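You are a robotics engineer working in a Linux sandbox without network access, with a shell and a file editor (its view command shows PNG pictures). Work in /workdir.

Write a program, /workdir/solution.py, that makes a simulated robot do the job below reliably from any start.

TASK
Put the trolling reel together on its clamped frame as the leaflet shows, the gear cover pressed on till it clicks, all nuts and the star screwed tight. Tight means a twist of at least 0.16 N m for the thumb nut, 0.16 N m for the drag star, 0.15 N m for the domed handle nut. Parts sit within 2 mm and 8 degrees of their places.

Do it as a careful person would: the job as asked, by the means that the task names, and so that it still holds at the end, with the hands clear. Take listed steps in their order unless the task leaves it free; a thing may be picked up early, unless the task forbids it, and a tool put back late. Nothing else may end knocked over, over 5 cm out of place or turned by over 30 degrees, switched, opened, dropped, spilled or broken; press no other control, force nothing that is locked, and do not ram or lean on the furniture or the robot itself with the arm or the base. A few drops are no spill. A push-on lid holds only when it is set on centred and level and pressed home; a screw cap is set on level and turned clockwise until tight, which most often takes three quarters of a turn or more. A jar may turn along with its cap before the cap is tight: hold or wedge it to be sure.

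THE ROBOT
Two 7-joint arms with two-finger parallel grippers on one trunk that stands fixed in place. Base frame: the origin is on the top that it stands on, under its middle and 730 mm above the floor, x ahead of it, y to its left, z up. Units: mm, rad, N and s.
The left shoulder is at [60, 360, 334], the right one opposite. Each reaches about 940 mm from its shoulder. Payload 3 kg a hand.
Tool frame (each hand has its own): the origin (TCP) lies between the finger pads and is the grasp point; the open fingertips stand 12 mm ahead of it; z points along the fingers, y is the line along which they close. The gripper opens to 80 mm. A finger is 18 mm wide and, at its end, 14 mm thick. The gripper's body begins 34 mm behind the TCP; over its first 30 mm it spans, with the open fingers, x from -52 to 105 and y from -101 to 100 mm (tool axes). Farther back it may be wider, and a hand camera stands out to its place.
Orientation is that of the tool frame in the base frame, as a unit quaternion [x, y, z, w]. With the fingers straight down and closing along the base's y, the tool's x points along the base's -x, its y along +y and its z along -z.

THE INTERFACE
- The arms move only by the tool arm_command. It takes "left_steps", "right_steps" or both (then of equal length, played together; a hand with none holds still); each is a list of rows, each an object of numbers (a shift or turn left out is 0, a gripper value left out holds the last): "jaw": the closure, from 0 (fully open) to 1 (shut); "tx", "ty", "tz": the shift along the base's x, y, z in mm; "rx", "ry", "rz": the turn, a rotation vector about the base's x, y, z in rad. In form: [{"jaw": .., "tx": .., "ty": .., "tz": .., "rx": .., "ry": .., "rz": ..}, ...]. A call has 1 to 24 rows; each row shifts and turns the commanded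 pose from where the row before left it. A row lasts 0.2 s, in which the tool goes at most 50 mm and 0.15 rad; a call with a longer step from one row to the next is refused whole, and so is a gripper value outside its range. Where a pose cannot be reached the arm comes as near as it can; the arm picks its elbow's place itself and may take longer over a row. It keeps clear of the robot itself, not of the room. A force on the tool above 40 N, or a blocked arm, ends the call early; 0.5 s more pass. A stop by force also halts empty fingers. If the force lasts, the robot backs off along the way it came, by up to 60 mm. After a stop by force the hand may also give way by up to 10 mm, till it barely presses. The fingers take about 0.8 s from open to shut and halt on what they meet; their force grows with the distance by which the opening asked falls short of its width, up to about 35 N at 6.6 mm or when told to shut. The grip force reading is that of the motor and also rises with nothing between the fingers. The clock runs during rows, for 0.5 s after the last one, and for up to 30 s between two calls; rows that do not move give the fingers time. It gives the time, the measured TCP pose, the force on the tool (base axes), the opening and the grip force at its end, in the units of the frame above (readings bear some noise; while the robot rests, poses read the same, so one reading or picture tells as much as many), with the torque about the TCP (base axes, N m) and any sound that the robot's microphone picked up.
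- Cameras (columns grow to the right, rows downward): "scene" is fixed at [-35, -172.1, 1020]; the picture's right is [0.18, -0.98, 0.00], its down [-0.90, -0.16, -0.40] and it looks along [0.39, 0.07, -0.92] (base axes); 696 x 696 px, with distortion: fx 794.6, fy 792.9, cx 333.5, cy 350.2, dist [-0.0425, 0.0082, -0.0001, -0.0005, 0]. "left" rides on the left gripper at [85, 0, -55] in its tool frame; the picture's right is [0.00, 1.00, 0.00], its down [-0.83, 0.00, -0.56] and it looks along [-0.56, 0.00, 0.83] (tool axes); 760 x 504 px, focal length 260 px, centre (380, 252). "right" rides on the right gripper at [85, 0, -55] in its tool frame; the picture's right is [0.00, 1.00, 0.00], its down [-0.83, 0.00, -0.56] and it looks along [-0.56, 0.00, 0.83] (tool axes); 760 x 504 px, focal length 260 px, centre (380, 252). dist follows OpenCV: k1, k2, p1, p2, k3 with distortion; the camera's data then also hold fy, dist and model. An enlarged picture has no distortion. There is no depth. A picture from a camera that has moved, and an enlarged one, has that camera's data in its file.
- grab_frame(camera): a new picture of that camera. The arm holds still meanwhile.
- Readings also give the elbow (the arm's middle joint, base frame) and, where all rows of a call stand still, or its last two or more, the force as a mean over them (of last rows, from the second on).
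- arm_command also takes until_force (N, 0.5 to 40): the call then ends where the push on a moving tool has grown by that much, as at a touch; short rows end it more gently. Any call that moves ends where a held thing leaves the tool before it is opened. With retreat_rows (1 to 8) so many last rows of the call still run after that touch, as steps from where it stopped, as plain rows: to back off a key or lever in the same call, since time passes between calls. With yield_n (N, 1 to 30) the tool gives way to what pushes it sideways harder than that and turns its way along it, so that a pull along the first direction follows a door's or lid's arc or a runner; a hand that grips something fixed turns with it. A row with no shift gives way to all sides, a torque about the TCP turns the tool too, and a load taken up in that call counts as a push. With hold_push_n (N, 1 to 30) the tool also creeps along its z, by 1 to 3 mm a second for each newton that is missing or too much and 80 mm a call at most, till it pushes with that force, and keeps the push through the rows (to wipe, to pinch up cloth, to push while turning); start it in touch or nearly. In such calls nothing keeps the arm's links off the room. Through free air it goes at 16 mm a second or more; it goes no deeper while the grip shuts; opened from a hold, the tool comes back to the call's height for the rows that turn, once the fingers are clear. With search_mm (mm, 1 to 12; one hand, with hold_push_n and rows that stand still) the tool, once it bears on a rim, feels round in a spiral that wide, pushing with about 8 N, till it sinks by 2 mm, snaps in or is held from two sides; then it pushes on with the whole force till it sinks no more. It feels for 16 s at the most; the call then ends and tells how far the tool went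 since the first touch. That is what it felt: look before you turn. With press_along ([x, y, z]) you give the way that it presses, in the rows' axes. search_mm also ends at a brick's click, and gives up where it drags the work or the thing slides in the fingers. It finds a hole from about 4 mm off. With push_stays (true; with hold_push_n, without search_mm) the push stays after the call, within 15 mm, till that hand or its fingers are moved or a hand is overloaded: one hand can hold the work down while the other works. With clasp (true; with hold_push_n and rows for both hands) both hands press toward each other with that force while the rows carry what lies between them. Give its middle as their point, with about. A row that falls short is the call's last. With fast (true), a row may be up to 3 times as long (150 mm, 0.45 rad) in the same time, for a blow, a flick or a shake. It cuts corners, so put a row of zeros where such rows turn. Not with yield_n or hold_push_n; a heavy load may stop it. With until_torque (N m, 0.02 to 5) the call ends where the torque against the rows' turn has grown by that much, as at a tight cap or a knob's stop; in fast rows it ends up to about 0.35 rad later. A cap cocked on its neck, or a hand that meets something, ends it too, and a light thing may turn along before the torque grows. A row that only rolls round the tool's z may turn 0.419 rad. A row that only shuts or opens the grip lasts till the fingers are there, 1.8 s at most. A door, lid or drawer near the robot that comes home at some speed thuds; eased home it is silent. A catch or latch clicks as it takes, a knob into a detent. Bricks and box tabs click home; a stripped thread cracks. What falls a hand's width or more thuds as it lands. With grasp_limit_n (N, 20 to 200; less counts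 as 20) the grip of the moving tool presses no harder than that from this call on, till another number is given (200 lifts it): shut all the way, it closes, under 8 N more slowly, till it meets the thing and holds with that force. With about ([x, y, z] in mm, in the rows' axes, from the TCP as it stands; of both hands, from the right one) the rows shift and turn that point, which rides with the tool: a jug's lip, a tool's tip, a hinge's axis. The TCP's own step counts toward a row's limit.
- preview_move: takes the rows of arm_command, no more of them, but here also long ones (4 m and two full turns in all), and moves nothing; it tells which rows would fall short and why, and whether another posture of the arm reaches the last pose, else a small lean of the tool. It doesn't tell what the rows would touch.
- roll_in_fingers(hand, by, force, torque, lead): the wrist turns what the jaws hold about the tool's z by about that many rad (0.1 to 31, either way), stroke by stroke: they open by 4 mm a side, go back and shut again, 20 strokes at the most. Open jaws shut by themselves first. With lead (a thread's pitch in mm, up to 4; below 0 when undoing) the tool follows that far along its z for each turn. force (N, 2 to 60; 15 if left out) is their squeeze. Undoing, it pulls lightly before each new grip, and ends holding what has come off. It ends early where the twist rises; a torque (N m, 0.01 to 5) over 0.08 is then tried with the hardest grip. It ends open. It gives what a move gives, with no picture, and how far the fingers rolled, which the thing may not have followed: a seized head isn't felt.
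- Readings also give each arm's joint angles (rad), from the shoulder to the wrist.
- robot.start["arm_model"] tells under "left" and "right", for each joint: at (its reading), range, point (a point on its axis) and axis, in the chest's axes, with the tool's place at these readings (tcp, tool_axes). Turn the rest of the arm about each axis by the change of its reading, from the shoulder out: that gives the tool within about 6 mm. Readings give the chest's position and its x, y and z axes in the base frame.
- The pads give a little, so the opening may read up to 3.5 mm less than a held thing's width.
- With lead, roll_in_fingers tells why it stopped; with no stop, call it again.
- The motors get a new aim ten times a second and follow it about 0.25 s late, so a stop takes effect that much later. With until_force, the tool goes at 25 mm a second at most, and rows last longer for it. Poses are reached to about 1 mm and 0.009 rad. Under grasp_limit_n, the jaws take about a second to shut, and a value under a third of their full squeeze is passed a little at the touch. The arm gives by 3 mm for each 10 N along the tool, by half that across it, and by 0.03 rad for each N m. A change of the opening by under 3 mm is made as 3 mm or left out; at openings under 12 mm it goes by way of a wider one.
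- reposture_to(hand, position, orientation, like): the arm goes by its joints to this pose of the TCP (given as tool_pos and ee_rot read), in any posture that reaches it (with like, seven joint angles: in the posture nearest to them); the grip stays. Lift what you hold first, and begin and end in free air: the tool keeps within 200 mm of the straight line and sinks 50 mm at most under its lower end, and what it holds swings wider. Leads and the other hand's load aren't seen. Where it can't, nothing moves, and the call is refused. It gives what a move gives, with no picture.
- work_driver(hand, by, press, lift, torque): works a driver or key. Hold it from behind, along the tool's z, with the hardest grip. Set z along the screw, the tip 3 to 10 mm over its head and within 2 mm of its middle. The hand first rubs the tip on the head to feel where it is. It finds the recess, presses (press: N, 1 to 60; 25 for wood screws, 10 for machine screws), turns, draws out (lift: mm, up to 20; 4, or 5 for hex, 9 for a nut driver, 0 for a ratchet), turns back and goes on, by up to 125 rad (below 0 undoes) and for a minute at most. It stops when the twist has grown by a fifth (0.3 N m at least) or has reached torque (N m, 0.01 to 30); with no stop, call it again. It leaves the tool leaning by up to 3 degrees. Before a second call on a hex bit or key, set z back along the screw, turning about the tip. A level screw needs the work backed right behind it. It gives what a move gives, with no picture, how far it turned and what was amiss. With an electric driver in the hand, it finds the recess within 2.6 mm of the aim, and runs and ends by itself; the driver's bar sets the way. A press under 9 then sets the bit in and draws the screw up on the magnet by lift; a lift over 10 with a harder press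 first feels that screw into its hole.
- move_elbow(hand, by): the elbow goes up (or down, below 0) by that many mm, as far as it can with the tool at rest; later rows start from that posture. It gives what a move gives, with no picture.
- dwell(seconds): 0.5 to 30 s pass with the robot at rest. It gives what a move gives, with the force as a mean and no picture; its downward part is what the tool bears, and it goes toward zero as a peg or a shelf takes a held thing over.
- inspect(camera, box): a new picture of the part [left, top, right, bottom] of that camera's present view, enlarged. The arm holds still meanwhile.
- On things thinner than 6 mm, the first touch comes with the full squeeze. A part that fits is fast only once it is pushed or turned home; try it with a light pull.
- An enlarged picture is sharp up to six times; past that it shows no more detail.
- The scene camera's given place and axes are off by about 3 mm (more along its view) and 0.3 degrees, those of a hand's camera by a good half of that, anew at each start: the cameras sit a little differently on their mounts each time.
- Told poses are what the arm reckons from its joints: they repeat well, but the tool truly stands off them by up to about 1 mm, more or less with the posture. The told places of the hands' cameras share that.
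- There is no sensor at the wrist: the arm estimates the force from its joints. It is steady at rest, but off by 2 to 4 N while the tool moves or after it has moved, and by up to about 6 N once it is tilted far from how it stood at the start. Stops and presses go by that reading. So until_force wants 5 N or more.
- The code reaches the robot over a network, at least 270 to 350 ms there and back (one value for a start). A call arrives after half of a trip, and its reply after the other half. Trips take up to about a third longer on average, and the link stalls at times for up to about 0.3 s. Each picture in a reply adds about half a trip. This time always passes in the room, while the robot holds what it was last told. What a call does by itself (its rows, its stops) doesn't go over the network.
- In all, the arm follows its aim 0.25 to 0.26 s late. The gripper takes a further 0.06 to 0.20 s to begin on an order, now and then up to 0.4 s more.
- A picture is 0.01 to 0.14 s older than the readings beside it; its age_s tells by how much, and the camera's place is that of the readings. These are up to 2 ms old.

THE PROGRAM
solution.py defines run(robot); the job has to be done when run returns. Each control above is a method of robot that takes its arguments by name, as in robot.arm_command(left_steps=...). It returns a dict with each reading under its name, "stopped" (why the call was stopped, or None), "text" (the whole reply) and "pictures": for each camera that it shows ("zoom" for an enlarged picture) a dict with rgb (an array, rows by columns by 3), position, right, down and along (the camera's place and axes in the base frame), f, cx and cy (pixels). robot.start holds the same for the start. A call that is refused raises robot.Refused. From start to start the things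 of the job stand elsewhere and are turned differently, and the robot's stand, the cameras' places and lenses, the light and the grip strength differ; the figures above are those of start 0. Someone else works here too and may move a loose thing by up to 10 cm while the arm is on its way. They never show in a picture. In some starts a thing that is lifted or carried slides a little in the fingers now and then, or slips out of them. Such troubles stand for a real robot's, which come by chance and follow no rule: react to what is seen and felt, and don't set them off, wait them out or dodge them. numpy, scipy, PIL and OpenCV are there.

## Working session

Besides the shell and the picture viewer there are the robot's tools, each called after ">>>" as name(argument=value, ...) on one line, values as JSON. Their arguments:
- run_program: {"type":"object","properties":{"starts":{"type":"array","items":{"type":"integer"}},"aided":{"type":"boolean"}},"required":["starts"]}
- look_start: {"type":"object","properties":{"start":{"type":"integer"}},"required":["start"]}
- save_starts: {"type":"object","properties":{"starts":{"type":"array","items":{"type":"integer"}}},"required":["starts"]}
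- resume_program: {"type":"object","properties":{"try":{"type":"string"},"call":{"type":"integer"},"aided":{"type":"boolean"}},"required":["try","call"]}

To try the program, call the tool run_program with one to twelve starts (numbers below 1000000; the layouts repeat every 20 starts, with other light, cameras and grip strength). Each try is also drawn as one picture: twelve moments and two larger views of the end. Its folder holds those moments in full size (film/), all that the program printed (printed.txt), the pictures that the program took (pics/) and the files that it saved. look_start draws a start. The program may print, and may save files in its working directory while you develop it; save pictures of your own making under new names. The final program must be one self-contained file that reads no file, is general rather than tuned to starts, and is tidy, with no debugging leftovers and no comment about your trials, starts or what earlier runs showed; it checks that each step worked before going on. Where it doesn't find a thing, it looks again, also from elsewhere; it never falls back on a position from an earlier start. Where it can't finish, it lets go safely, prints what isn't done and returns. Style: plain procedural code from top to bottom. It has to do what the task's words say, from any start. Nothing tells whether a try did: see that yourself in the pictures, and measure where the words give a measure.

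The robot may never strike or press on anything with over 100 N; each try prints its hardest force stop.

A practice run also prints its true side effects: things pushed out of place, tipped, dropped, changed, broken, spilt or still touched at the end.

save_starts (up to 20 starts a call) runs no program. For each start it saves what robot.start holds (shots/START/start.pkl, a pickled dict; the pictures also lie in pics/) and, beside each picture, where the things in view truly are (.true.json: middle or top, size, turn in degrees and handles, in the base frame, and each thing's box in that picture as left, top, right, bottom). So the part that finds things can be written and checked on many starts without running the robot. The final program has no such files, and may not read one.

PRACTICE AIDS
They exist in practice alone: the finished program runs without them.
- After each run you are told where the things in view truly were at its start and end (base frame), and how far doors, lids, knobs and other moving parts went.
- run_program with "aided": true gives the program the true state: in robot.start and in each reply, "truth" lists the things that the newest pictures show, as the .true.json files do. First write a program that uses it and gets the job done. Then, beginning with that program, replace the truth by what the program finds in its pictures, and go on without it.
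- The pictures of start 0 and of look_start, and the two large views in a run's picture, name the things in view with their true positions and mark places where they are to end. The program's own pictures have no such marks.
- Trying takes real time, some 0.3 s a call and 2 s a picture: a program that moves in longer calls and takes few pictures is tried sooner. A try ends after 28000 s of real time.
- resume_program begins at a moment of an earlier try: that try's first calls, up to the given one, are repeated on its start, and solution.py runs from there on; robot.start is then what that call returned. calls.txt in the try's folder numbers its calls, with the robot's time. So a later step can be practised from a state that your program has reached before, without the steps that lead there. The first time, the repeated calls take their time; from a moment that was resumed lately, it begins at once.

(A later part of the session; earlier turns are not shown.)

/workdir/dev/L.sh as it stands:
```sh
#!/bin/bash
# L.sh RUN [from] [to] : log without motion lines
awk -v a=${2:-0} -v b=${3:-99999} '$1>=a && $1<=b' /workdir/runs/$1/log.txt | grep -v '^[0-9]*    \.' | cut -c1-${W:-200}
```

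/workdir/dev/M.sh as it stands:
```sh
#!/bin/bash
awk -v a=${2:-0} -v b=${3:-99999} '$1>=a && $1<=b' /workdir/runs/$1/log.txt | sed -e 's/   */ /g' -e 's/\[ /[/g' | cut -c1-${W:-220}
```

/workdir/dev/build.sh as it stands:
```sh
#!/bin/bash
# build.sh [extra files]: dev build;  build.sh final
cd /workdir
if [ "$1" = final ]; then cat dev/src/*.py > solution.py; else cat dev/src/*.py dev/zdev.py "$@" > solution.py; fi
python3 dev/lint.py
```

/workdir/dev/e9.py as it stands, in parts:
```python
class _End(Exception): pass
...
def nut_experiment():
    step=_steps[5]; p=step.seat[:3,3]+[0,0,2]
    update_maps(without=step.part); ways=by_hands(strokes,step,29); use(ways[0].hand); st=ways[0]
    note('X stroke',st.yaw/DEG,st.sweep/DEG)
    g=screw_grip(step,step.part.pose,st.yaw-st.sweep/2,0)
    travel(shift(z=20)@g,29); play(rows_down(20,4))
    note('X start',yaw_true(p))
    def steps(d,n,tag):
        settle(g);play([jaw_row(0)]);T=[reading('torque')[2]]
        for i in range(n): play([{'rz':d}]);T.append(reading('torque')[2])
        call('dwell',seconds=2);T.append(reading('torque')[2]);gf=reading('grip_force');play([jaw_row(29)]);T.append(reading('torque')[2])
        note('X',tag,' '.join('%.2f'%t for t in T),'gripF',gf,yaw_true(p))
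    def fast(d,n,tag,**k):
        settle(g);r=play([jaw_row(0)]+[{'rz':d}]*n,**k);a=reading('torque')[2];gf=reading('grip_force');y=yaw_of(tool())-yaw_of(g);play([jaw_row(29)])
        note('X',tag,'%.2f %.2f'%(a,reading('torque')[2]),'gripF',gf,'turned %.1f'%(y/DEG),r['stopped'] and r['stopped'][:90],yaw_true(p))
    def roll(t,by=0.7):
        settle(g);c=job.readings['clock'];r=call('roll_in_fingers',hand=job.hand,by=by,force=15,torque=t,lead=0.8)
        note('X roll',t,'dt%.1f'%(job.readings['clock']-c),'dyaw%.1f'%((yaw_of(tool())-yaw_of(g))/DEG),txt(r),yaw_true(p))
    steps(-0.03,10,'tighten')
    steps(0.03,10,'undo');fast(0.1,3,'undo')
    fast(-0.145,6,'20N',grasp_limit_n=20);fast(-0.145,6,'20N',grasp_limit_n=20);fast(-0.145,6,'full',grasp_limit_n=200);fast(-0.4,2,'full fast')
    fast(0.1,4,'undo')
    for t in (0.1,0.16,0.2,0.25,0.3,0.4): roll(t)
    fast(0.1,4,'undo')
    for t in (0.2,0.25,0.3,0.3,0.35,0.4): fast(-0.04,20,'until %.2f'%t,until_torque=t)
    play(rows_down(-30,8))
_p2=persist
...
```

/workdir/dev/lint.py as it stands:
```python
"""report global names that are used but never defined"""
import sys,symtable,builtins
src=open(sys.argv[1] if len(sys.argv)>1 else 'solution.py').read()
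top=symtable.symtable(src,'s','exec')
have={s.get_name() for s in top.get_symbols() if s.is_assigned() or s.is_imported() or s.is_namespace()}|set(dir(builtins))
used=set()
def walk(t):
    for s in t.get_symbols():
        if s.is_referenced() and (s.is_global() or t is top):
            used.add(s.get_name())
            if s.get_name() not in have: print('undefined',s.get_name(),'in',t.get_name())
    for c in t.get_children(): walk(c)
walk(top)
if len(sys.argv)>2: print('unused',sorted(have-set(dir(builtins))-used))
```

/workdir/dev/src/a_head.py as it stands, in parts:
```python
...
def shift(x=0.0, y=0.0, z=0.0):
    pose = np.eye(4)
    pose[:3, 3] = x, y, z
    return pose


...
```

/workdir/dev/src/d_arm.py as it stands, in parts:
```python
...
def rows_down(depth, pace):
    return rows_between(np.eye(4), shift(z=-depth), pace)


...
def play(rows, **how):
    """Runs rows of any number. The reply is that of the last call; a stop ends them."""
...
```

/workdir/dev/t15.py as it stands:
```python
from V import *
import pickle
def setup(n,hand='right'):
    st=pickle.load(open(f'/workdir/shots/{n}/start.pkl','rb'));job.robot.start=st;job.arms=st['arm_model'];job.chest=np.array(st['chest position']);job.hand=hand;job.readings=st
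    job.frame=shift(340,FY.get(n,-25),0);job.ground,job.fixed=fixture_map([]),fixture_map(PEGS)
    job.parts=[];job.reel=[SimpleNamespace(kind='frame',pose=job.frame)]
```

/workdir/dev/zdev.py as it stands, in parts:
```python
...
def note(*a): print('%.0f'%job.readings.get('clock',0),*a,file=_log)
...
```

```bash
cd /workdir; grep -E "^[0-9]+ (X|RESUME|END)" runs/023_start44/log.txt | cut -c1-520; echo; W=260 dev/M.sh 024_start27 | tail -52 | cut -c1-200
```

```text
763 RESUME 6 762.2 762.6
763 X stroke 64.41064095604331 119.99999999999999
776 X start thumb nut[289.0, -25.0, 101.0]y168.0t0;
795 X tighten -0.07 0.13 0.20 0.22 0.18 0.11 0.05 0.07 0.14 0.14 0.10 -0.02 -0.11 gripF 26.1 thumb nut[289.0, -25.0, 101.0]y168.0t0;
814 X undo -0.06 -0.19 -0.19 -0.30 -0.25 -0.17 -0.11 -0.07 -0.22 -0.11 -0.07 0.12 0.07 gripF 25.8 thumb nut[289.0, -25.0, 101.0]y169.0t0;
821 X undo -0.09 -0.03 gripF 25.7 turned 17.3 None thumb nut[289.0, -25.0, 101.0]y-178.0t0;
827 X 20N -0.03 -0.03 gripF 16.3 turned -50.0 None thumb nut[289.0, -25.0, 101.0]y177.0t0;
834 X 20N 0.11 0.10 gripF 17.3 turned -49.8 None thumb nut[289.0, -25.0, 101.0]y176.0t0;
841 X full 0.05 -0.01 gripF 26.1 turned -50.0 None thumb nut[289.0, -25.0, 101.0]y171.0t0;
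849 X full fast 0.05 -0.05 gripF 26.2 turned -45.9 None thumb nut[289.0, -25.0, 101.0]y169.0t0;
858 X undo -0.11 -0.11 gripF 26.0 turned 22.5 None thumb nut[289.0, -25.0, 101.0]y-172.0t0;
873 X roll 0.1 dt12.2 dyaw-14.9 fingers rolled: 0.14 | strokes: 2 | stopped: the twist at the wrist rose to the torque asked for thumb nut[289.0, -25.0, 101.0]y-176.0t0;
888 X roll 0.16 dt13.7 dyaw-26.0 fingers rolled: 0.297 | strokes: 2 | stopped: the twist at the wrist rose to the torque asked for thumb nut[289.0, -25.0, 101.0]y177.0t0;
898 X roll 0.2 dt7.0 dyaw-40.0 fingers rolled: 0.698 | strokes: 1 thumb nut[289.0, -25.0, 101.0]y177.0t0;
906 X roll 0.25 dt6.3 dyaw-39.9 fingers rolled: 0.698 | strokes: 1 thumb nut[289.0, -25.0, 101.0]y176.0t0;
917 X roll 0.3 dt6.3 dyaw-40.3 fingers rolled: 0.698 | strokes: 1 thumb nut[289.0, -25.0, 101.0]y176.0t0;
927 X roll 0.4 dt6.7 dyaw-39.9 fingers rolled: 0.698 | strokes: 1 thumb nut[289.0, -25.0, 101.0]y176.0t0;
935 X undo -0.03 -0.01 gripF 25.8 turned 22.3 None thumb nut[289.0, -25.0, 101.0]y-168.0t0;
943 X until 0.20 0.05 0.07 gripF 25.7 turned -13.8 stopped in row 8 (right hand): the torque grew by the amount asked; the commanded pose is  thumb nut[289.0, -25.0, 101.0]y-177.0t0;
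948 X until 0.25 -0.13 -0.09 gripF 25.8 turned -5.7 stopped in row 5 (right hand): the torque grew by the amount asked; the commanded pose is  thumb nut[289.0, -25.0, 101.0]y180.0t0;
956 X until 0.30 0.16 0.05 gripF 25.8 turned -6.4 stopped in row 5 (right hand): the torque grew by the amount asked; the commanded pose is  thumb nut[289.0, -25.0, 101.0]y177.0t0;
966 X until 0.30 -0.03 0.01 gripF 25.6 turned -31.2 stopped in row 16 (right hand): the torque grew by the amount asked; the commanded pose is thumb nut[289.0, -25.0, 101.0]y172.0t0;
972 X until 0.35 0.14 0.08 gripF 25.8 turned -11.2 stopped in row 7 (right hand): the torque grew by the amount asked; the commanded pose is  thumb nut[289.0, -25.0, 101.0]y171.0t0;
983 X until 0.40 0.10 -0.13 gripF 25.6 turned -45.6 None thumb nut[289.0, -25.0, 101.0]y170.0t0;
986 END real1539 cpu8 mem194

1984 has_slid domed nut False d[-0.2 -0.2 0. ] r[-0.1 -0.3 -0. ] tight0.82 loose0.83 d[-0.3 -0.3 -0.1] r[-0.2 -0.7 0.1] o2 cpu0.4
1986 . l arm [368. -25.3 178.1] y-134.8 t0.3 F [-0.8 -0.2 2.8] Tz0.11 w 20.8 q3 0.24 q7 -1.43 
1987 . l arm [369. -26.8 179.5] y-134.8 t0.3 F [-1.2 -0.3 2.3] Tz-0.03 w 20.8 q3 0.24 q7 -1.43 
1988 . l arm [368.4 -25.3 179.1] y-134.8 t0.3 F [-1.1 -0.8 1.9] Tz-0.02 w 20.8 q3 0.24 q7 -1.43 
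1990 . l arm until_for=7 [368.2 -25.9 172.8] y-134.8 t0.3 F [-0.5 -0.2 2.6] Tz0.06 w 20.8 q3 0.24 q7 -1.42 stopped in row 5 (left hand): UF; ~ now lies on the row's line, as far along as th
1991 . l arm [367.9 -24.9 172.7] y-134.8 t0.3 F [-0.6 0.1 3. ] Tz0.05 w 28.6 q3 0.24 q7 -1.43 
1993 . l arm [367.9 -25.4 194.8] y-134.8 t0.3 F [0.1 -0.4 -0.1] Tz-0.22 w 28.6 q3 0.25 q7 -1.44 
1995 . l arm [367.8 -25.5 194.8] y-134.8 t0.3 F [0.2 -0.8 0. ] Tz-0.22 w 80.1 q3 0.25 q7 -1.44 
1996 . l arm [362.2 -35.9 207.8] y-120.2 t0.3 F [-0.6 1.1 -0.3] Tz-0.25 w 80.1 q3 0.26 q7 -1.17 
1999 . l arm [362.4 -35.5 229.9] y-120.4 t0.3 F [-0.2 0.4 -0.1] Tz-0.14 w 80.1 q3 0.26 q7 -1.18 
2001 . l arm [317.5 -115.3 230.5] y-119.6 t44.5 F [-0.1 0.9 1.6] Tz-0.07 w 80.1 q3 0.31 q7 -0.56 
2003 . l arm [317.1 -114.8 190.1] y-120.3 t45.0 F [-0.7 0.8 2.5] Tz-0.11 w 80.1 q3 0.30 q7 -0.53 left OOR: row 2 (row 2: the arm would meet the other arm; short by 34.0 mm and 0.0 rad)
2003 seen_on_reel domed nut off[-0.3 0. 0.2] [368.1 -25.5 152.2] y45.0 t0.2 s0.78 next0.00 o3 reel handle[370.0, -25.0, 156.0]y90.0t0; cpu1.5
2011 . l arm [317.3 -114.4 230.4] y-120.3 t44.9 F [-1.5 -0.3 1.4] Tz-0.12 w 29.1 q3 0.31 q7 -0.57 
2016 . l arm [368.4 -25. 230.3] y45.5 t0.2 F [-1.6 -1.3 2. ] Tz-0.05 w 29.1 q3 0.10 q7 1.68 
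2017 . l arm [368.6 -25.7 186.3] y44.8 t0.1 F [0.1 -1.1 3.5] Tz0.05 w 29.1 q3 0.10 q7 1.68 
2019 . l arm until_for=10 [368.2 -25.9 166.2] y44.8 t0.1 F [-0.2 -0.3 3. ] Tz0.12 w 29.1 q3 0.10 q7 1.69 
2023 . l arm until_tor=0.5 [368.6 -26.1 165.4] y105.0 t0.0 F [0.1 0.2 2.1] Tz-0.01 w 21.1 q3 0.43 q7 -3.49 
2028 . l arm [368.8 -26.1 166.6] y45.5 t0.3 F [-0.7 -0.8 1.6] Tz-0.09 w 29.1 q3 0.11 q7 1.71 
2032 . l arm until_tor=0.5 [368.6 -26.2 164.4] y104.1 t0.2 F [1. -4.3 1. ] Tz-0.02 w 21.1 q3 0.45 q7 -3.51 
2036 . l arm [368.1 -25. 165.2] y45.0 t0.2 F [0.3 0.5 1.4] Tz0.02 w 29.1 q3 0.12 q7 1.69 
2040 . l arm until_tor=0.5 [368.7 -25.9 164.4] y104.3 t0.3 F [-1.9 1.4 5.6] Tz-0.06 w 21.1 q3 0.46 q7 -3.50 
2044 . l arm [368. -26.4 165.2] y45.3 t0.1 F [1.2 -0.7 2.9] Tz0.08 w 29.1 q3 0.12 q7 1.70 
2049 . l arm until_tor=0.5 [368.4 -24.8 163.3] y104.2 t0.2 F [-4.6 -1.5 5. ] Tz-0.03 w 21.1 q3 0.48 q7 -3.50 
2053 . l arm [368.2 -25. 163.9] y44.7 t0.2 F [0.4 0.2 2.7] Tz0.01 w 29.1 q3 0.13 q7 1.69 
2058 . l arm until_tor=0.5 [368.5 -25.1 161.6] y104.6 t0.1 F [-5.1 2.7 3.4] Tz-0.01 w 21.1 q3 0.52 q7 -3.48 
2062 . l arm [368.6 -25.8 163. ] y45.2 t0.4 F [1.7 1. 1.7] Tz-0.11 w 29.1 q3 0.14 q7 1.71 
2068 . l arm until_tor=0.5 [368.5 -25.2 162.2] y104.6 t0.5 F [-1.4 0.6 5.5] Tz0.03 w 21.1 q3 0.52 q7 -3.48 
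2072 . l arm [369.3 -25.8 162.4] y45.0 t0.3 F [1. -0.8 1.6] Tz-0.06 w 29.1 q3 0.14 q7 1.69 
2076 . l arm until_tor=0.5 [368.5 -25.2 160.6] y104.7 t0.3 F [3. -2.4 2.4] Tz0.00 w 21.1 q3 0.55 q7 -3.47 
2077 . l arm [367.8 -25.3 160.5] y104.7 t0.3 F [0.9 -1. 2.4] Tz-0.01 w 29.1 q3 0.55 q7 -3.47 
2081 . l arm [367.9 -24.9 161.6] y45.0 t0.3 F [-0.8 -0.6 2.7] Tz-0.08 w 29.1 q3 0.15 q7 1.71 
2085 . l arm until_tor=0.5 [368.8 -26.1 160.2] y105.0 t0.4 F [-1.3 -0.6 2. ] Tz0.10 w 20.8 q3 0.56 q7 -3.46 
2086 . l arm [368.7 -26.1 160.1] y104.8 t0.4 F [-1.5 -0.3 2. ] Tz-0.14 w 28.6 q3 0.56 q7 -3.47 
2090 . l arm [368.4 -26. 160.7] y45.3 t0.1 F [-0.8 -0.4 1.6] Tz-0.10 w 28.6 q3 0.15 q7 1.71 
2094 . l arm until_tor=0.5 [368.7 -25.8 160.5] y105.0 t0.3 F [0. 0.3 2.1] Tz0.17 w 20.8 q3 0.54 q7 -3.47 
2096 . l arm [368.7 -25.8 160.4] y104.4 t0.3 F [0.1 0.6 2.1] Tz-0.07 w 28.6 q3 0.54 q7 -3.48 
2100 . l arm [368.7 -25.6 160.6] y44.9 t0.3 F [1. -1.2 2.5] Tz-0.01 w 28.6 q3 0.14 q7 1.69 
2104 . l arm until_tor=0.5 [368.5 -25.2 160.5] y105.0 t0.1 F [-0.2 1.4 1.6] Tz0.22 w 20.8 q3 0.54 q7 -3.47 
2106 . l arm [368.5 -25.2 160.4] y104.7 t0.1 F [-0.7 -1.1 0.9] Tz-0.07 w 28.6 q3 0.54 q7 -3.47 
2110 . l arm [368. -25.7 160.2] y45.0 t0.3 F [-0.9 0.1 1.8] Tz-0.11 w 28.6 q3 0.14 q7 1.71 
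2111 . l arm [368.4 -25.1 181.1] y44.7 t0.3 F [-1.2 -0.3 1.1] Tz-0.19 w 28.6 q3 0.15 q7 1.69 
2111 screw domed nut left pitch0 sweep300 turns6.0 felt=3 cpu1.7
2114 . l arm [368.4 -25.1 180.7] y44.7 t0.3 F [-1.2 -0.3 1.1] Tz-0.20 w 79.6 q3 0.15 q7 1.69 
2115 . l arm [374.4 -15.4 201.2] y60.2 t0.3 F [-1. -1.1 1.9] Tz-0.19 w 79.6 q3 0.13 q7 1.92 
2119 . l arm [380. -25.7 202. ] y-0.3 t0.1 F [1.5 1.4 1.8] Tz-0.15 w 79.6 q3 0.17 q7 0.88 
2119 seen_on_reel domed nut off[-0.2 -0.1 -5.7] [368.2 -25.7 146.3] y1.6 t1.5 s0.82 next0.39 o4 reel handle[370.0, -25.0, 156.0]y86.0t0; cpu1.5
2119 do_step DONE domed nut real3709 cpu17.5
2126 . l arm [232.2 744.5 375.3] y73.2 t0.5 F [0.6 -1.8 1.6] Tz0.01 w 79.6 q3 -0.74 q7 0.48 
2128 . l arm [96.8 758.6 399.7] y85.1 t0.4 F [0.5 -0.2 1.2] Tz-0.01 w 79.6 q3 -0.77 q7 0.46 
2130 . l mov [96.9 758.6 399.5] y85.1 t0.3 F [0.3 0.5 2.6] Tz0.01 w 79.6 q3 -0.44 q7 0.23 left OOR: row 1
2130 END real3719 cpu22 mem194
```

```bash
cd /workdir; python3 - <<'E'
s=open('dev/e9.py').read()
a=s.index("    steps(-0.03,10,'tighten')");b=s.index("    play(rows_down(-30,8))")
s=s[:a]+'''    g0=g
    for dz in (0,-3.5,-7):
        g=shift(z=dz)@g0;note('X DEPTH',g[2,3])
        fast(0.1,4,'undo');fast(-0.145,7,'full');fast(-0.145,7,'full');fast(-0.4,2,'full fast')
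        fast(0.1,4,'undo')
        for t in (0.16,0.2,0.25,0.3,0.4): roll(t)
'''+s[b:]
s=s.replace("by=by,force=15","by=by,force=60")
open('dev/e9.py','w').write(s)
E
dev/build.sh dev/e9.py; grep -h "grip_force" runs/0*/printed.txt | head -3
```

```text
left_grip_force: 0.0
right_grip_force: 0.1
left_grip_force: 0.1
```

>>> resume_program(try="022_start44", call=387, aided=true)

```text
start 44: the program ran to its end; ended at 1091 s after 136 calls; force stops 0; side effects: none; picture: runs/025_start44/film.png
truly, at the start (base frame, mm): reel pillar middle [415.0, 100.0, 36.0], turned -90.0 degrees; reel pillar middle [415.0, 165.0, 36.0], turned -90.0 degrees; reel foot middle [497.0, 223.0, 28.0], turned 19.0 degrees; wound reel spool middle [450.0, -330.0, 56.0], turned -90.0 degrees; reel head plate middle [449.0, -188.0, 43.0], turned -88.0 degrees; small pinion middle [472.0, 74.0, 15.0], turned -116.0 degrees; main gear middle [330.0, -347.0, 19.0], turned -90.0 degrees; black drag washer middle [350.0, 100.0, 19.0], turned -90.0 degrees; steel washer middle [244.0, 103.0, 9.0], turned -90.0 degrees; white spacer sleeve middle [343.0, -202.0, 16.0], turned 174.0 degrees; reel handle middle [230.0, 4.0, 15.0], turned 86.0 degrees; thumb nut middle [240.0, -107.0, 7.0], turned -99.0 degrees; thumb nut middle [288.0, 161.0, 15.0], turned 179.0 degrees; thumb nut middle [110.0, -37.0, 7.0], turned -87.0 degrees; gear cover middle [325.0, -142.0, 20.0], turned 77.0 degrees; drag star middle [330.0, -260.0, 19.0], turned -90.0 degrees
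truly, at the end (base frame, mm): reel pillar middle [349.0, 25.0, 58.0], turned -73.0 degrees; reel foot middle [284.0, -25.0, 58.0], turned -90.0 degrees; wound reel spool middle [340.0, -25.0, 67.0], turned -14.0 degrees; reel head plate middle [340.0, -25.0, 121.0], turned -91.0 degrees; small pinion middle [472.0, 74.0, 15.0], turned -116.0 degrees; main gear middle [330.0, -347.0, 19.0], turned -90.0 degrees; black drag washer middle [350.0, 100.0, 19.0], turned -90.0 degrees; steel washer middle [244.0, 103.0, 9.0], turned -90.0 degrees; white spacer sleeve middle [343.0, -202.0, 16.0], turned 174.0 degrees; reel handle middle [230.0, 4.0, 15.0], turned 86.0 degrees; thumb nut middle [240.0, -107.0, 7.0], turned -99.0 degrees; thumb nut middle [289.0, -25.0, 101.0], turned 169.0 degrees; thumb nut middle [110.0, -37.0, 7.0], turned -87.0 degrees; gear cover middle [325.0, -142.0, 20.0], turned 77.0 degrees; drag star middle [330.0, -260.0, 19.0], turned -90.0 degrees; domed handle nut middle [133.0, -218.0, 9.0], turned 158.0 degrees
```

```bash
cd /workdir; grep -E "^[0-9]+ (X|RESUME|END)" runs/025_start44/log.txt | sed 's/thumb nut\[289.0, -25.0, //' | cut -c1-220
```

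```text
763 RESUME 6 762.2 762.6
763 X stroke 64.41064095604331 119.99999999999999
776 X start 101.0]y168.0t0;
776 X DEPTH 114.50000896299973
782 X undo 0.02 -0.01 gripF 26.2 turned 22.8 None 101.0]y-172.0t0;
789 X full 0.14 0.01 gripF 25.8 turned -58.2 None 101.0]y171.0t0;
797 X full 0.09 -0.01 gripF 26.1 turned -57.7 None 101.0]y171.0t0;
805 X full fast 0.00 0.07 gripF 25.7 turned -45.6 None 101.0]y169.0t0;
812 X undo -0.06 -0.07 gripF 25.8 turned 22.7 None 101.0]y-172.0t0;
827 X roll 0.16 dt12.5 dyaw-18.8 fingers rolled: 0.192 | strokes: 2 | stopped: the twist at the wrist rose to the torque asked for 101.0]y-179.0t0;
843 X roll 0.2 dt13.7 dyaw-24.6 fingers rolled: 0.262 | strokes: 2 | stopped: the twist at the wrist rose to the torque asked for 101.0]y175.0t0;
852 X roll 0.25 dt6.6 dyaw-39.8 fingers rolled: 0.698 | strokes: 1 101.0]y171.0t0;
861 X roll 0.3 dt6.7 dyaw-40.0 fingers rolled: 0.698 | strokes: 1 101.0]y170.0t0;
871 X roll 0.4 dt6.5 dyaw-40.3 fingers rolled: 0.698 | strokes: 1 101.0]y170.0t0;
871 X DEPTH 111.00000896299973
879 X undo 0.07 0.00 gripF 26.4 turned 22.2 None 101.0]y-170.0t0;
887 X full 0.08 0.02 gripF 25.8 turned -58.2 None 101.0]y170.0t0;
896 X full 0.14 0.09 gripF 26.7 turned -57.9 None 101.0]y170.0t0;
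902 X full fast 0.07 -0.04 gripF 25.9 turned -46.0 None 101.0]y169.0t0;
911 X undo 0.04 0.03 gripF 25.4 turned 22.7 None 101.0]y-170.0t0;
927 X roll 0.16 dt13.3 dyaw-21.4 fingers rolled: 0.192 | strokes: 2 | stopped: the twist at the wrist rose to the torque asked for 101.0]y178.0t0;
946 X roll 0.2 dt14.4 dyaw-31.7 fingers rolled: 0.471 | strokes: 2 | stopped: the twist at the wrist rose to the torque asked for 101.0]y170.0t0;
955 X roll 0.25 dt6.7 dyaw-40.0 fingers rolled: 0.698 | strokes: 1 101.0]y170.0t0;
966 X roll 0.3 dt6.4 dyaw-40.3 fingers rolled: 0.698 | strokes: 1 101.0]y170.0t0;
974 X roll 0.4 dt6.4 dyaw-39.9 fingers rolled: 0.698 | strokes: 1 101.0]y170.0t0;
974 X DEPTH 107.50000896299973
984 X undo 0.06 0.07 gripF 26.3 turned 22.9 None 101.0]y-169.0t0;
992 X full 0.21 0.09 gripF 26.3 turned -58.2 None 101.0]y170.0t0;
999 X full -0.06 -0.03 gripF 26.0 turned -58.2 None 101.0]y169.0t0;
1007 X full fast -0.03 -0.01 gripF 26.2 turned -45.9 None 101.0]y169.0t0;
1014 X undo 0.00 0.00 gripF 26.5 turned 22.8 None 101.0]y-169.0t0;
1030 X roll 0.16 dt12.7 dyaw-19.9 fingers rolled: 0.192 | strokes: 2 | stopped: the twist at the wrist rose to the torque asked for 101.0]y179.0t0;
1045 X roll 0.2 dt13.8 dyaw-29.6 fingers rolled: 0.384 | strokes: 2 | stopped: the twist at the wrist rose to the torque asked for 101.0]y170.0t0;
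1062 X roll 0.25 dt14.7 dyaw-41.4 fingers rolled: 0.698 | strokes: 2 101.0]y169.0t0;
1080 X roll 0.3 dt14.8 dyaw-42.0 fingers rolled: 0.698 | strokes: 2 101.0]y169.0t0;
1089 X roll 0.4 dt6.6 dyaw-39.7 fingers rolled: 0.698 | strokes: 1 101.0]y169.0t0;
1091 END real783 cpu7 mem194
```

```bash
cd /workdir
cat dev/t16.py; grep -c "torque grew" runs/022_*/log.txt; grep -h -B1 -A1 "no clear way" runs/022_*/log.txt | grep -v "do_step\|fetch" | cut -c1-150 | head -30
```

```text
from t15 import *
import pickle
fits=[r for f in glob.glob('/tmp/cl?.pkl') for r in pickle.load(open(f,'rb'))]
def parts_of(n):
    P=true_parts(n)
    for p in P:
        if p.tilt>3 or p.kind in('cover','star'):
            r=[r for r in fits if r['n']==n and r['kind']==p.kind and norm(r['c']-p.centre)<2]
            if r:
                q=r[0]['pose'];p.pose=shift(*(p.centre-placed(q,SHAPES[p.kind].middle)))@q
    return P

def sequence(n,verbose=False):
    setup(n,'right');job.parts=parts_of(n);job.failures=[];out=[];T=time.time()
    steps=leaflet_steps()
    for step in steps:
        if step.kind=='head plate':
            for p in job.parts:
                if p.kind!='head plate' and norm(p.pose[:2,3]-job.frame[:2,3])<220 and shut_in(p,steps):
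                    w=plan_for(p,[s for s in steps if s.kind==p.kind][0],True)
                    out.append(f"EARLY {p.kind}({p.centre[0]:.0f},{p.centre[1]:.0f}) "+(f"{w.hand[0]}{w.pitch}>({w.spot[0,3]:.0f},{w.spot[1,3]:.0f});" if w else 'NONE;'))
                    if w: p.pose=levelled(p.kind,w.spot)
        cand=[p for p in job.parts if p.kind==step.kind]
        if cand:
            p=cand[0];s=''
            for k in range(3):
                w=plan_for(p,step,False)
                if w is None: s+=' NONE';break
                job.hand=w.hand;s+=f" {w.hand[0]}{w.pitch}/{w.cost:.0f}"
                if w.spot is None: break
                s+=f">({w.spot[0,3]:.0f},{w.spot[1,3]:.0f})";p.pose=levelled(p.kind,w.spot)
            if verbose or not((s[2]=='0' or s[2:4]=='10' or s[2:5]=='-10') and '>' not in s and w.cost<11): out.append(f"{p.kind}({p.centre[0]:.0f},{p.centre[1]:.0f}){'T' if p.tilt>3 else ''}:{s};")
            job.parts=[q for q in job.parts if q is not p]
        step.part=SimpleNamespace(kind=step.kind,pose=step.seat)
        if step.thread:
            update_maps();k=by_hands(strokes,step,62 if step.kind=='star' else 29)
            if not k: out.append('NOSTROKE '+step.kind)
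            elif k[0].pitch or k[0].sweep<1.8: out.append(f"stroke {k[0].hand[0]} {k[0].pitch/DEG:.0f} {k[0].sweep/DEG:.0f};")
            if k: job.hand=k[0].hand
            step.part.pose=shift(z=-step.thread[1])@step.seat
        job.reel.append(step.part)
    print(n,'%.0fs'%(time.time()-T),' '.join(out),flush=True)
if __name__=='__main__':
    for n in map(int,sys.argv[1:]): sequence(n)
runs/022_start41/log.txt:0
runs/022_start43/log.txt:0
runs/022_start44/log.txt:0
runs/022_start46/log.txt:0
runs/022_start49/log.txt:0
runs/022_start52/log.txt:0
runs/022_start56/log.txt:0
runs/022_start57/log.txt:0
2106 plan_for pinion left yaw15 pitch20 open30 cost7.6 spotNone cpu1.6
2106 SETBACK in take : there is no clear way for the hand
2116    . l arm  [215.9 -96.5  46.6] y60.2 t45.1 F [-1.8  1.2  1.1] Tz0.14 w 79.9 q3 0.74 q7 0.31 
--
2155 take pinion hover0.95 all0.94 d[-0.1  0.   0. ] w14.9/16.4 cpu1.0
2155 SETBACK in put_on : there is no clear way for the hand
2159    . l arm  [ 150.5 -210.9   69.6] y73.1 t30.1 F [-1.2  1.7  0.3] Tz-0.04 w 14.9 q3 0.71 q7 1.45 
--
1973   PREVIEW l [  95.2 -206.6   50.8] y22.5 t30.0 left hand would fall short: row 5, 6 (row 5: the arm would meet the robot's body; short by 19.0 mm
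1973 SETBACK in take : there is no clear way for the hand
1984    . l arm  [ 209.9 -208.9   27.1] y0.1 t45.0 F [-1.7 -2.4  2.7] Tz-0.06 w 79.9 q3 0.36 q7 0.76 
--
1999 plan_for cover left yaw285 pitch-20 open80 cost16.8 spot[ 259.8 -281.2    9. ] cpu5.6
1999 SETBACK in take : there is no clear way for the hand
2010    . l arm  [ 207.7 -207.9   27.2] y-0.1 t44.8 F [-2.7 -2.3  2.3] Tz-0.09 w 79.9 q3 0.37 q7 0.76 
```

```bash
cd /workdir; cat dev/t15.py | head -20; ls /tmp/cl?.pkl; W=230 dev/L.sh 022_start43 2060 2160 | grep -v "in fetch\|in do_step"; echo; W=230 dev/L.sh 022_start52 1950 2060| grep -v "in fetch\|in do_step"; grep -l "PREVIEW" runs/022*/log.txt; grep -h "PREVIEW" runs/022*/log.txt | sed 's/.*(row [0-9]*: //' | cut -d';' -f1 | sort | uniq -c
```

```text
from V import *
import pickle
def setup(n,hand='right'):
    st=pickle.load(open(f'/workdir/shots/{n}/start.pkl','rb'));job.robot.start=st;job.arms=st['arm_model'];job.chest=np.array(st['chest position']);job.hand=hand;job.readings=st
    job.frame=shift(340,FY.get(n,-25),0);job.ground,job.fixed=fixture_map([]),fixture_map(PEGS)
    job.parts=[];job.reel=[SimpleNamespace(kind='frame',pose=job.frame)]
/tmp/cla.pkl
/tmp/clb.pkl
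2065 seen_on_reel main gear off[ 0.1 -0.4  0.2] [ 369.2 -226.7   96.2] y-8.2 t0.7 s0.60 next0.43 o45 main gear[370.0, -225.0, 101.0]y-102.0t0; cpu3.5
2065 do_step DONE main gear real3038 cpu14.5
2065 == STEP 9 pinion call 1022
2065 plan_for pinion left yaw15 pitch10 open30 cost7.7 spotNone cpu1.6
2106 examine pinion [ 149.2 -214.6   -0. ] y13.1 t0.0 {'pinion': 1.0, 'thumb nut': 0.47, 'sleeve': 0.62, 'domed nut': 0.43} o46 cpu8.9
2106 plan_for pinion left yaw15 pitch20 open30 cost7.6 spotNone cpu1.6
2106 SETBACK in take : there is no clear way for the hand
2118 plan_for pinion left yaw60 pitch30 open30 cost10.6 spotNone cpu1.5
2132 examine pinion [ 149.3 -214.5    0.3] y13.1 t0.0 {'pinion': 0.99, 'thumb nut': 0.47, 'sleeve': 0.62, 'domed nut': 0.41} o47 cpu6.3
2132 plan_for pinion left yaw60 pitch30 open30 cost10.6 spotNone cpu1.6
2155 take pinion hover0.95 all0.94 d[-0.1  0.   0. ] w14.9/16.4 cpu1.0
2155 SETBACK in put_on : there is no clear way for the hand

1973 examine cover [  96.5 -214.8   -0.4] y-52.5 t0.2 {'cover': 0.83} o52 cpu2.6
1973 plan_for cover left yaw75 pitch30 open80 cost16.1 spot[ 254.1 -291.8    8. ] cpu5.1
1973   PREVIEW l [  95.2 -206.6   50.8] y22.5 t30.0 left hand would fall short: row 4, 5 (row 4: the arm would meet the robot's body; short by 6.0 mm and 0.017 rad; no clear posture reaches the last pose from here; it does with th
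1973   PREVIEW l [  95.2 -206.6   50.8] y22.5 t30.0 left hand would fall short: row 4, 5 (row 4: the arm would meet the robot's body; short by 4.0 mm and 0.017 rad; no clear posture reaches the last pose from here; it does with th
1973   PREVIEW l [  95.2 -206.6   50.8] y22.5 t30.0 left hand would fall short: row 5, 6 (row 5: the arm would meet the robot's body; short by 19.0 mm and 0.087 rad; no clear posture reaches the last pose from here; it does with t
1973 SETBACK in take : there is no clear way for the hand
1985 plan_for cover left yaw285 pitch-20 open80 cost16.8 spot[ 259.8 -281.2    9. ] cpu5.6
1999 examine cover [  96.7 -214.8   -0.4] y-52.3 t0.2 {'cover': 0.85} o53 cpu2.0
1999 plan_for cover left yaw285 pitch-20 open80 cost16.8 spot[ 259.8 -281.2    9. ] cpu5.6
1999 SETBACK in take : there is no clear way for the hand
2012 plan_for cover right yaw156 pitch45 open68 cost19.5 spot[ 404.5 -219.2    8. ] cpu5.5
2049 examine cover [  96.6 -215.3   -0.9] y-51.9 t0.2 {'cover': 0.84} o54 cpu1.9
2049 plan_for cover right yaw156 pitch45 open68 cost18.8 spot[ 403.7 -221.2    8. ] cpu5.1
runs/022_start41/log.txt
runs/022_start46/log.txt
runs/022_start52/log.txt
runs/022_start57/log.txt
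    107 the arm would meet the other arm
      3 the arm would meet the robot's body
```

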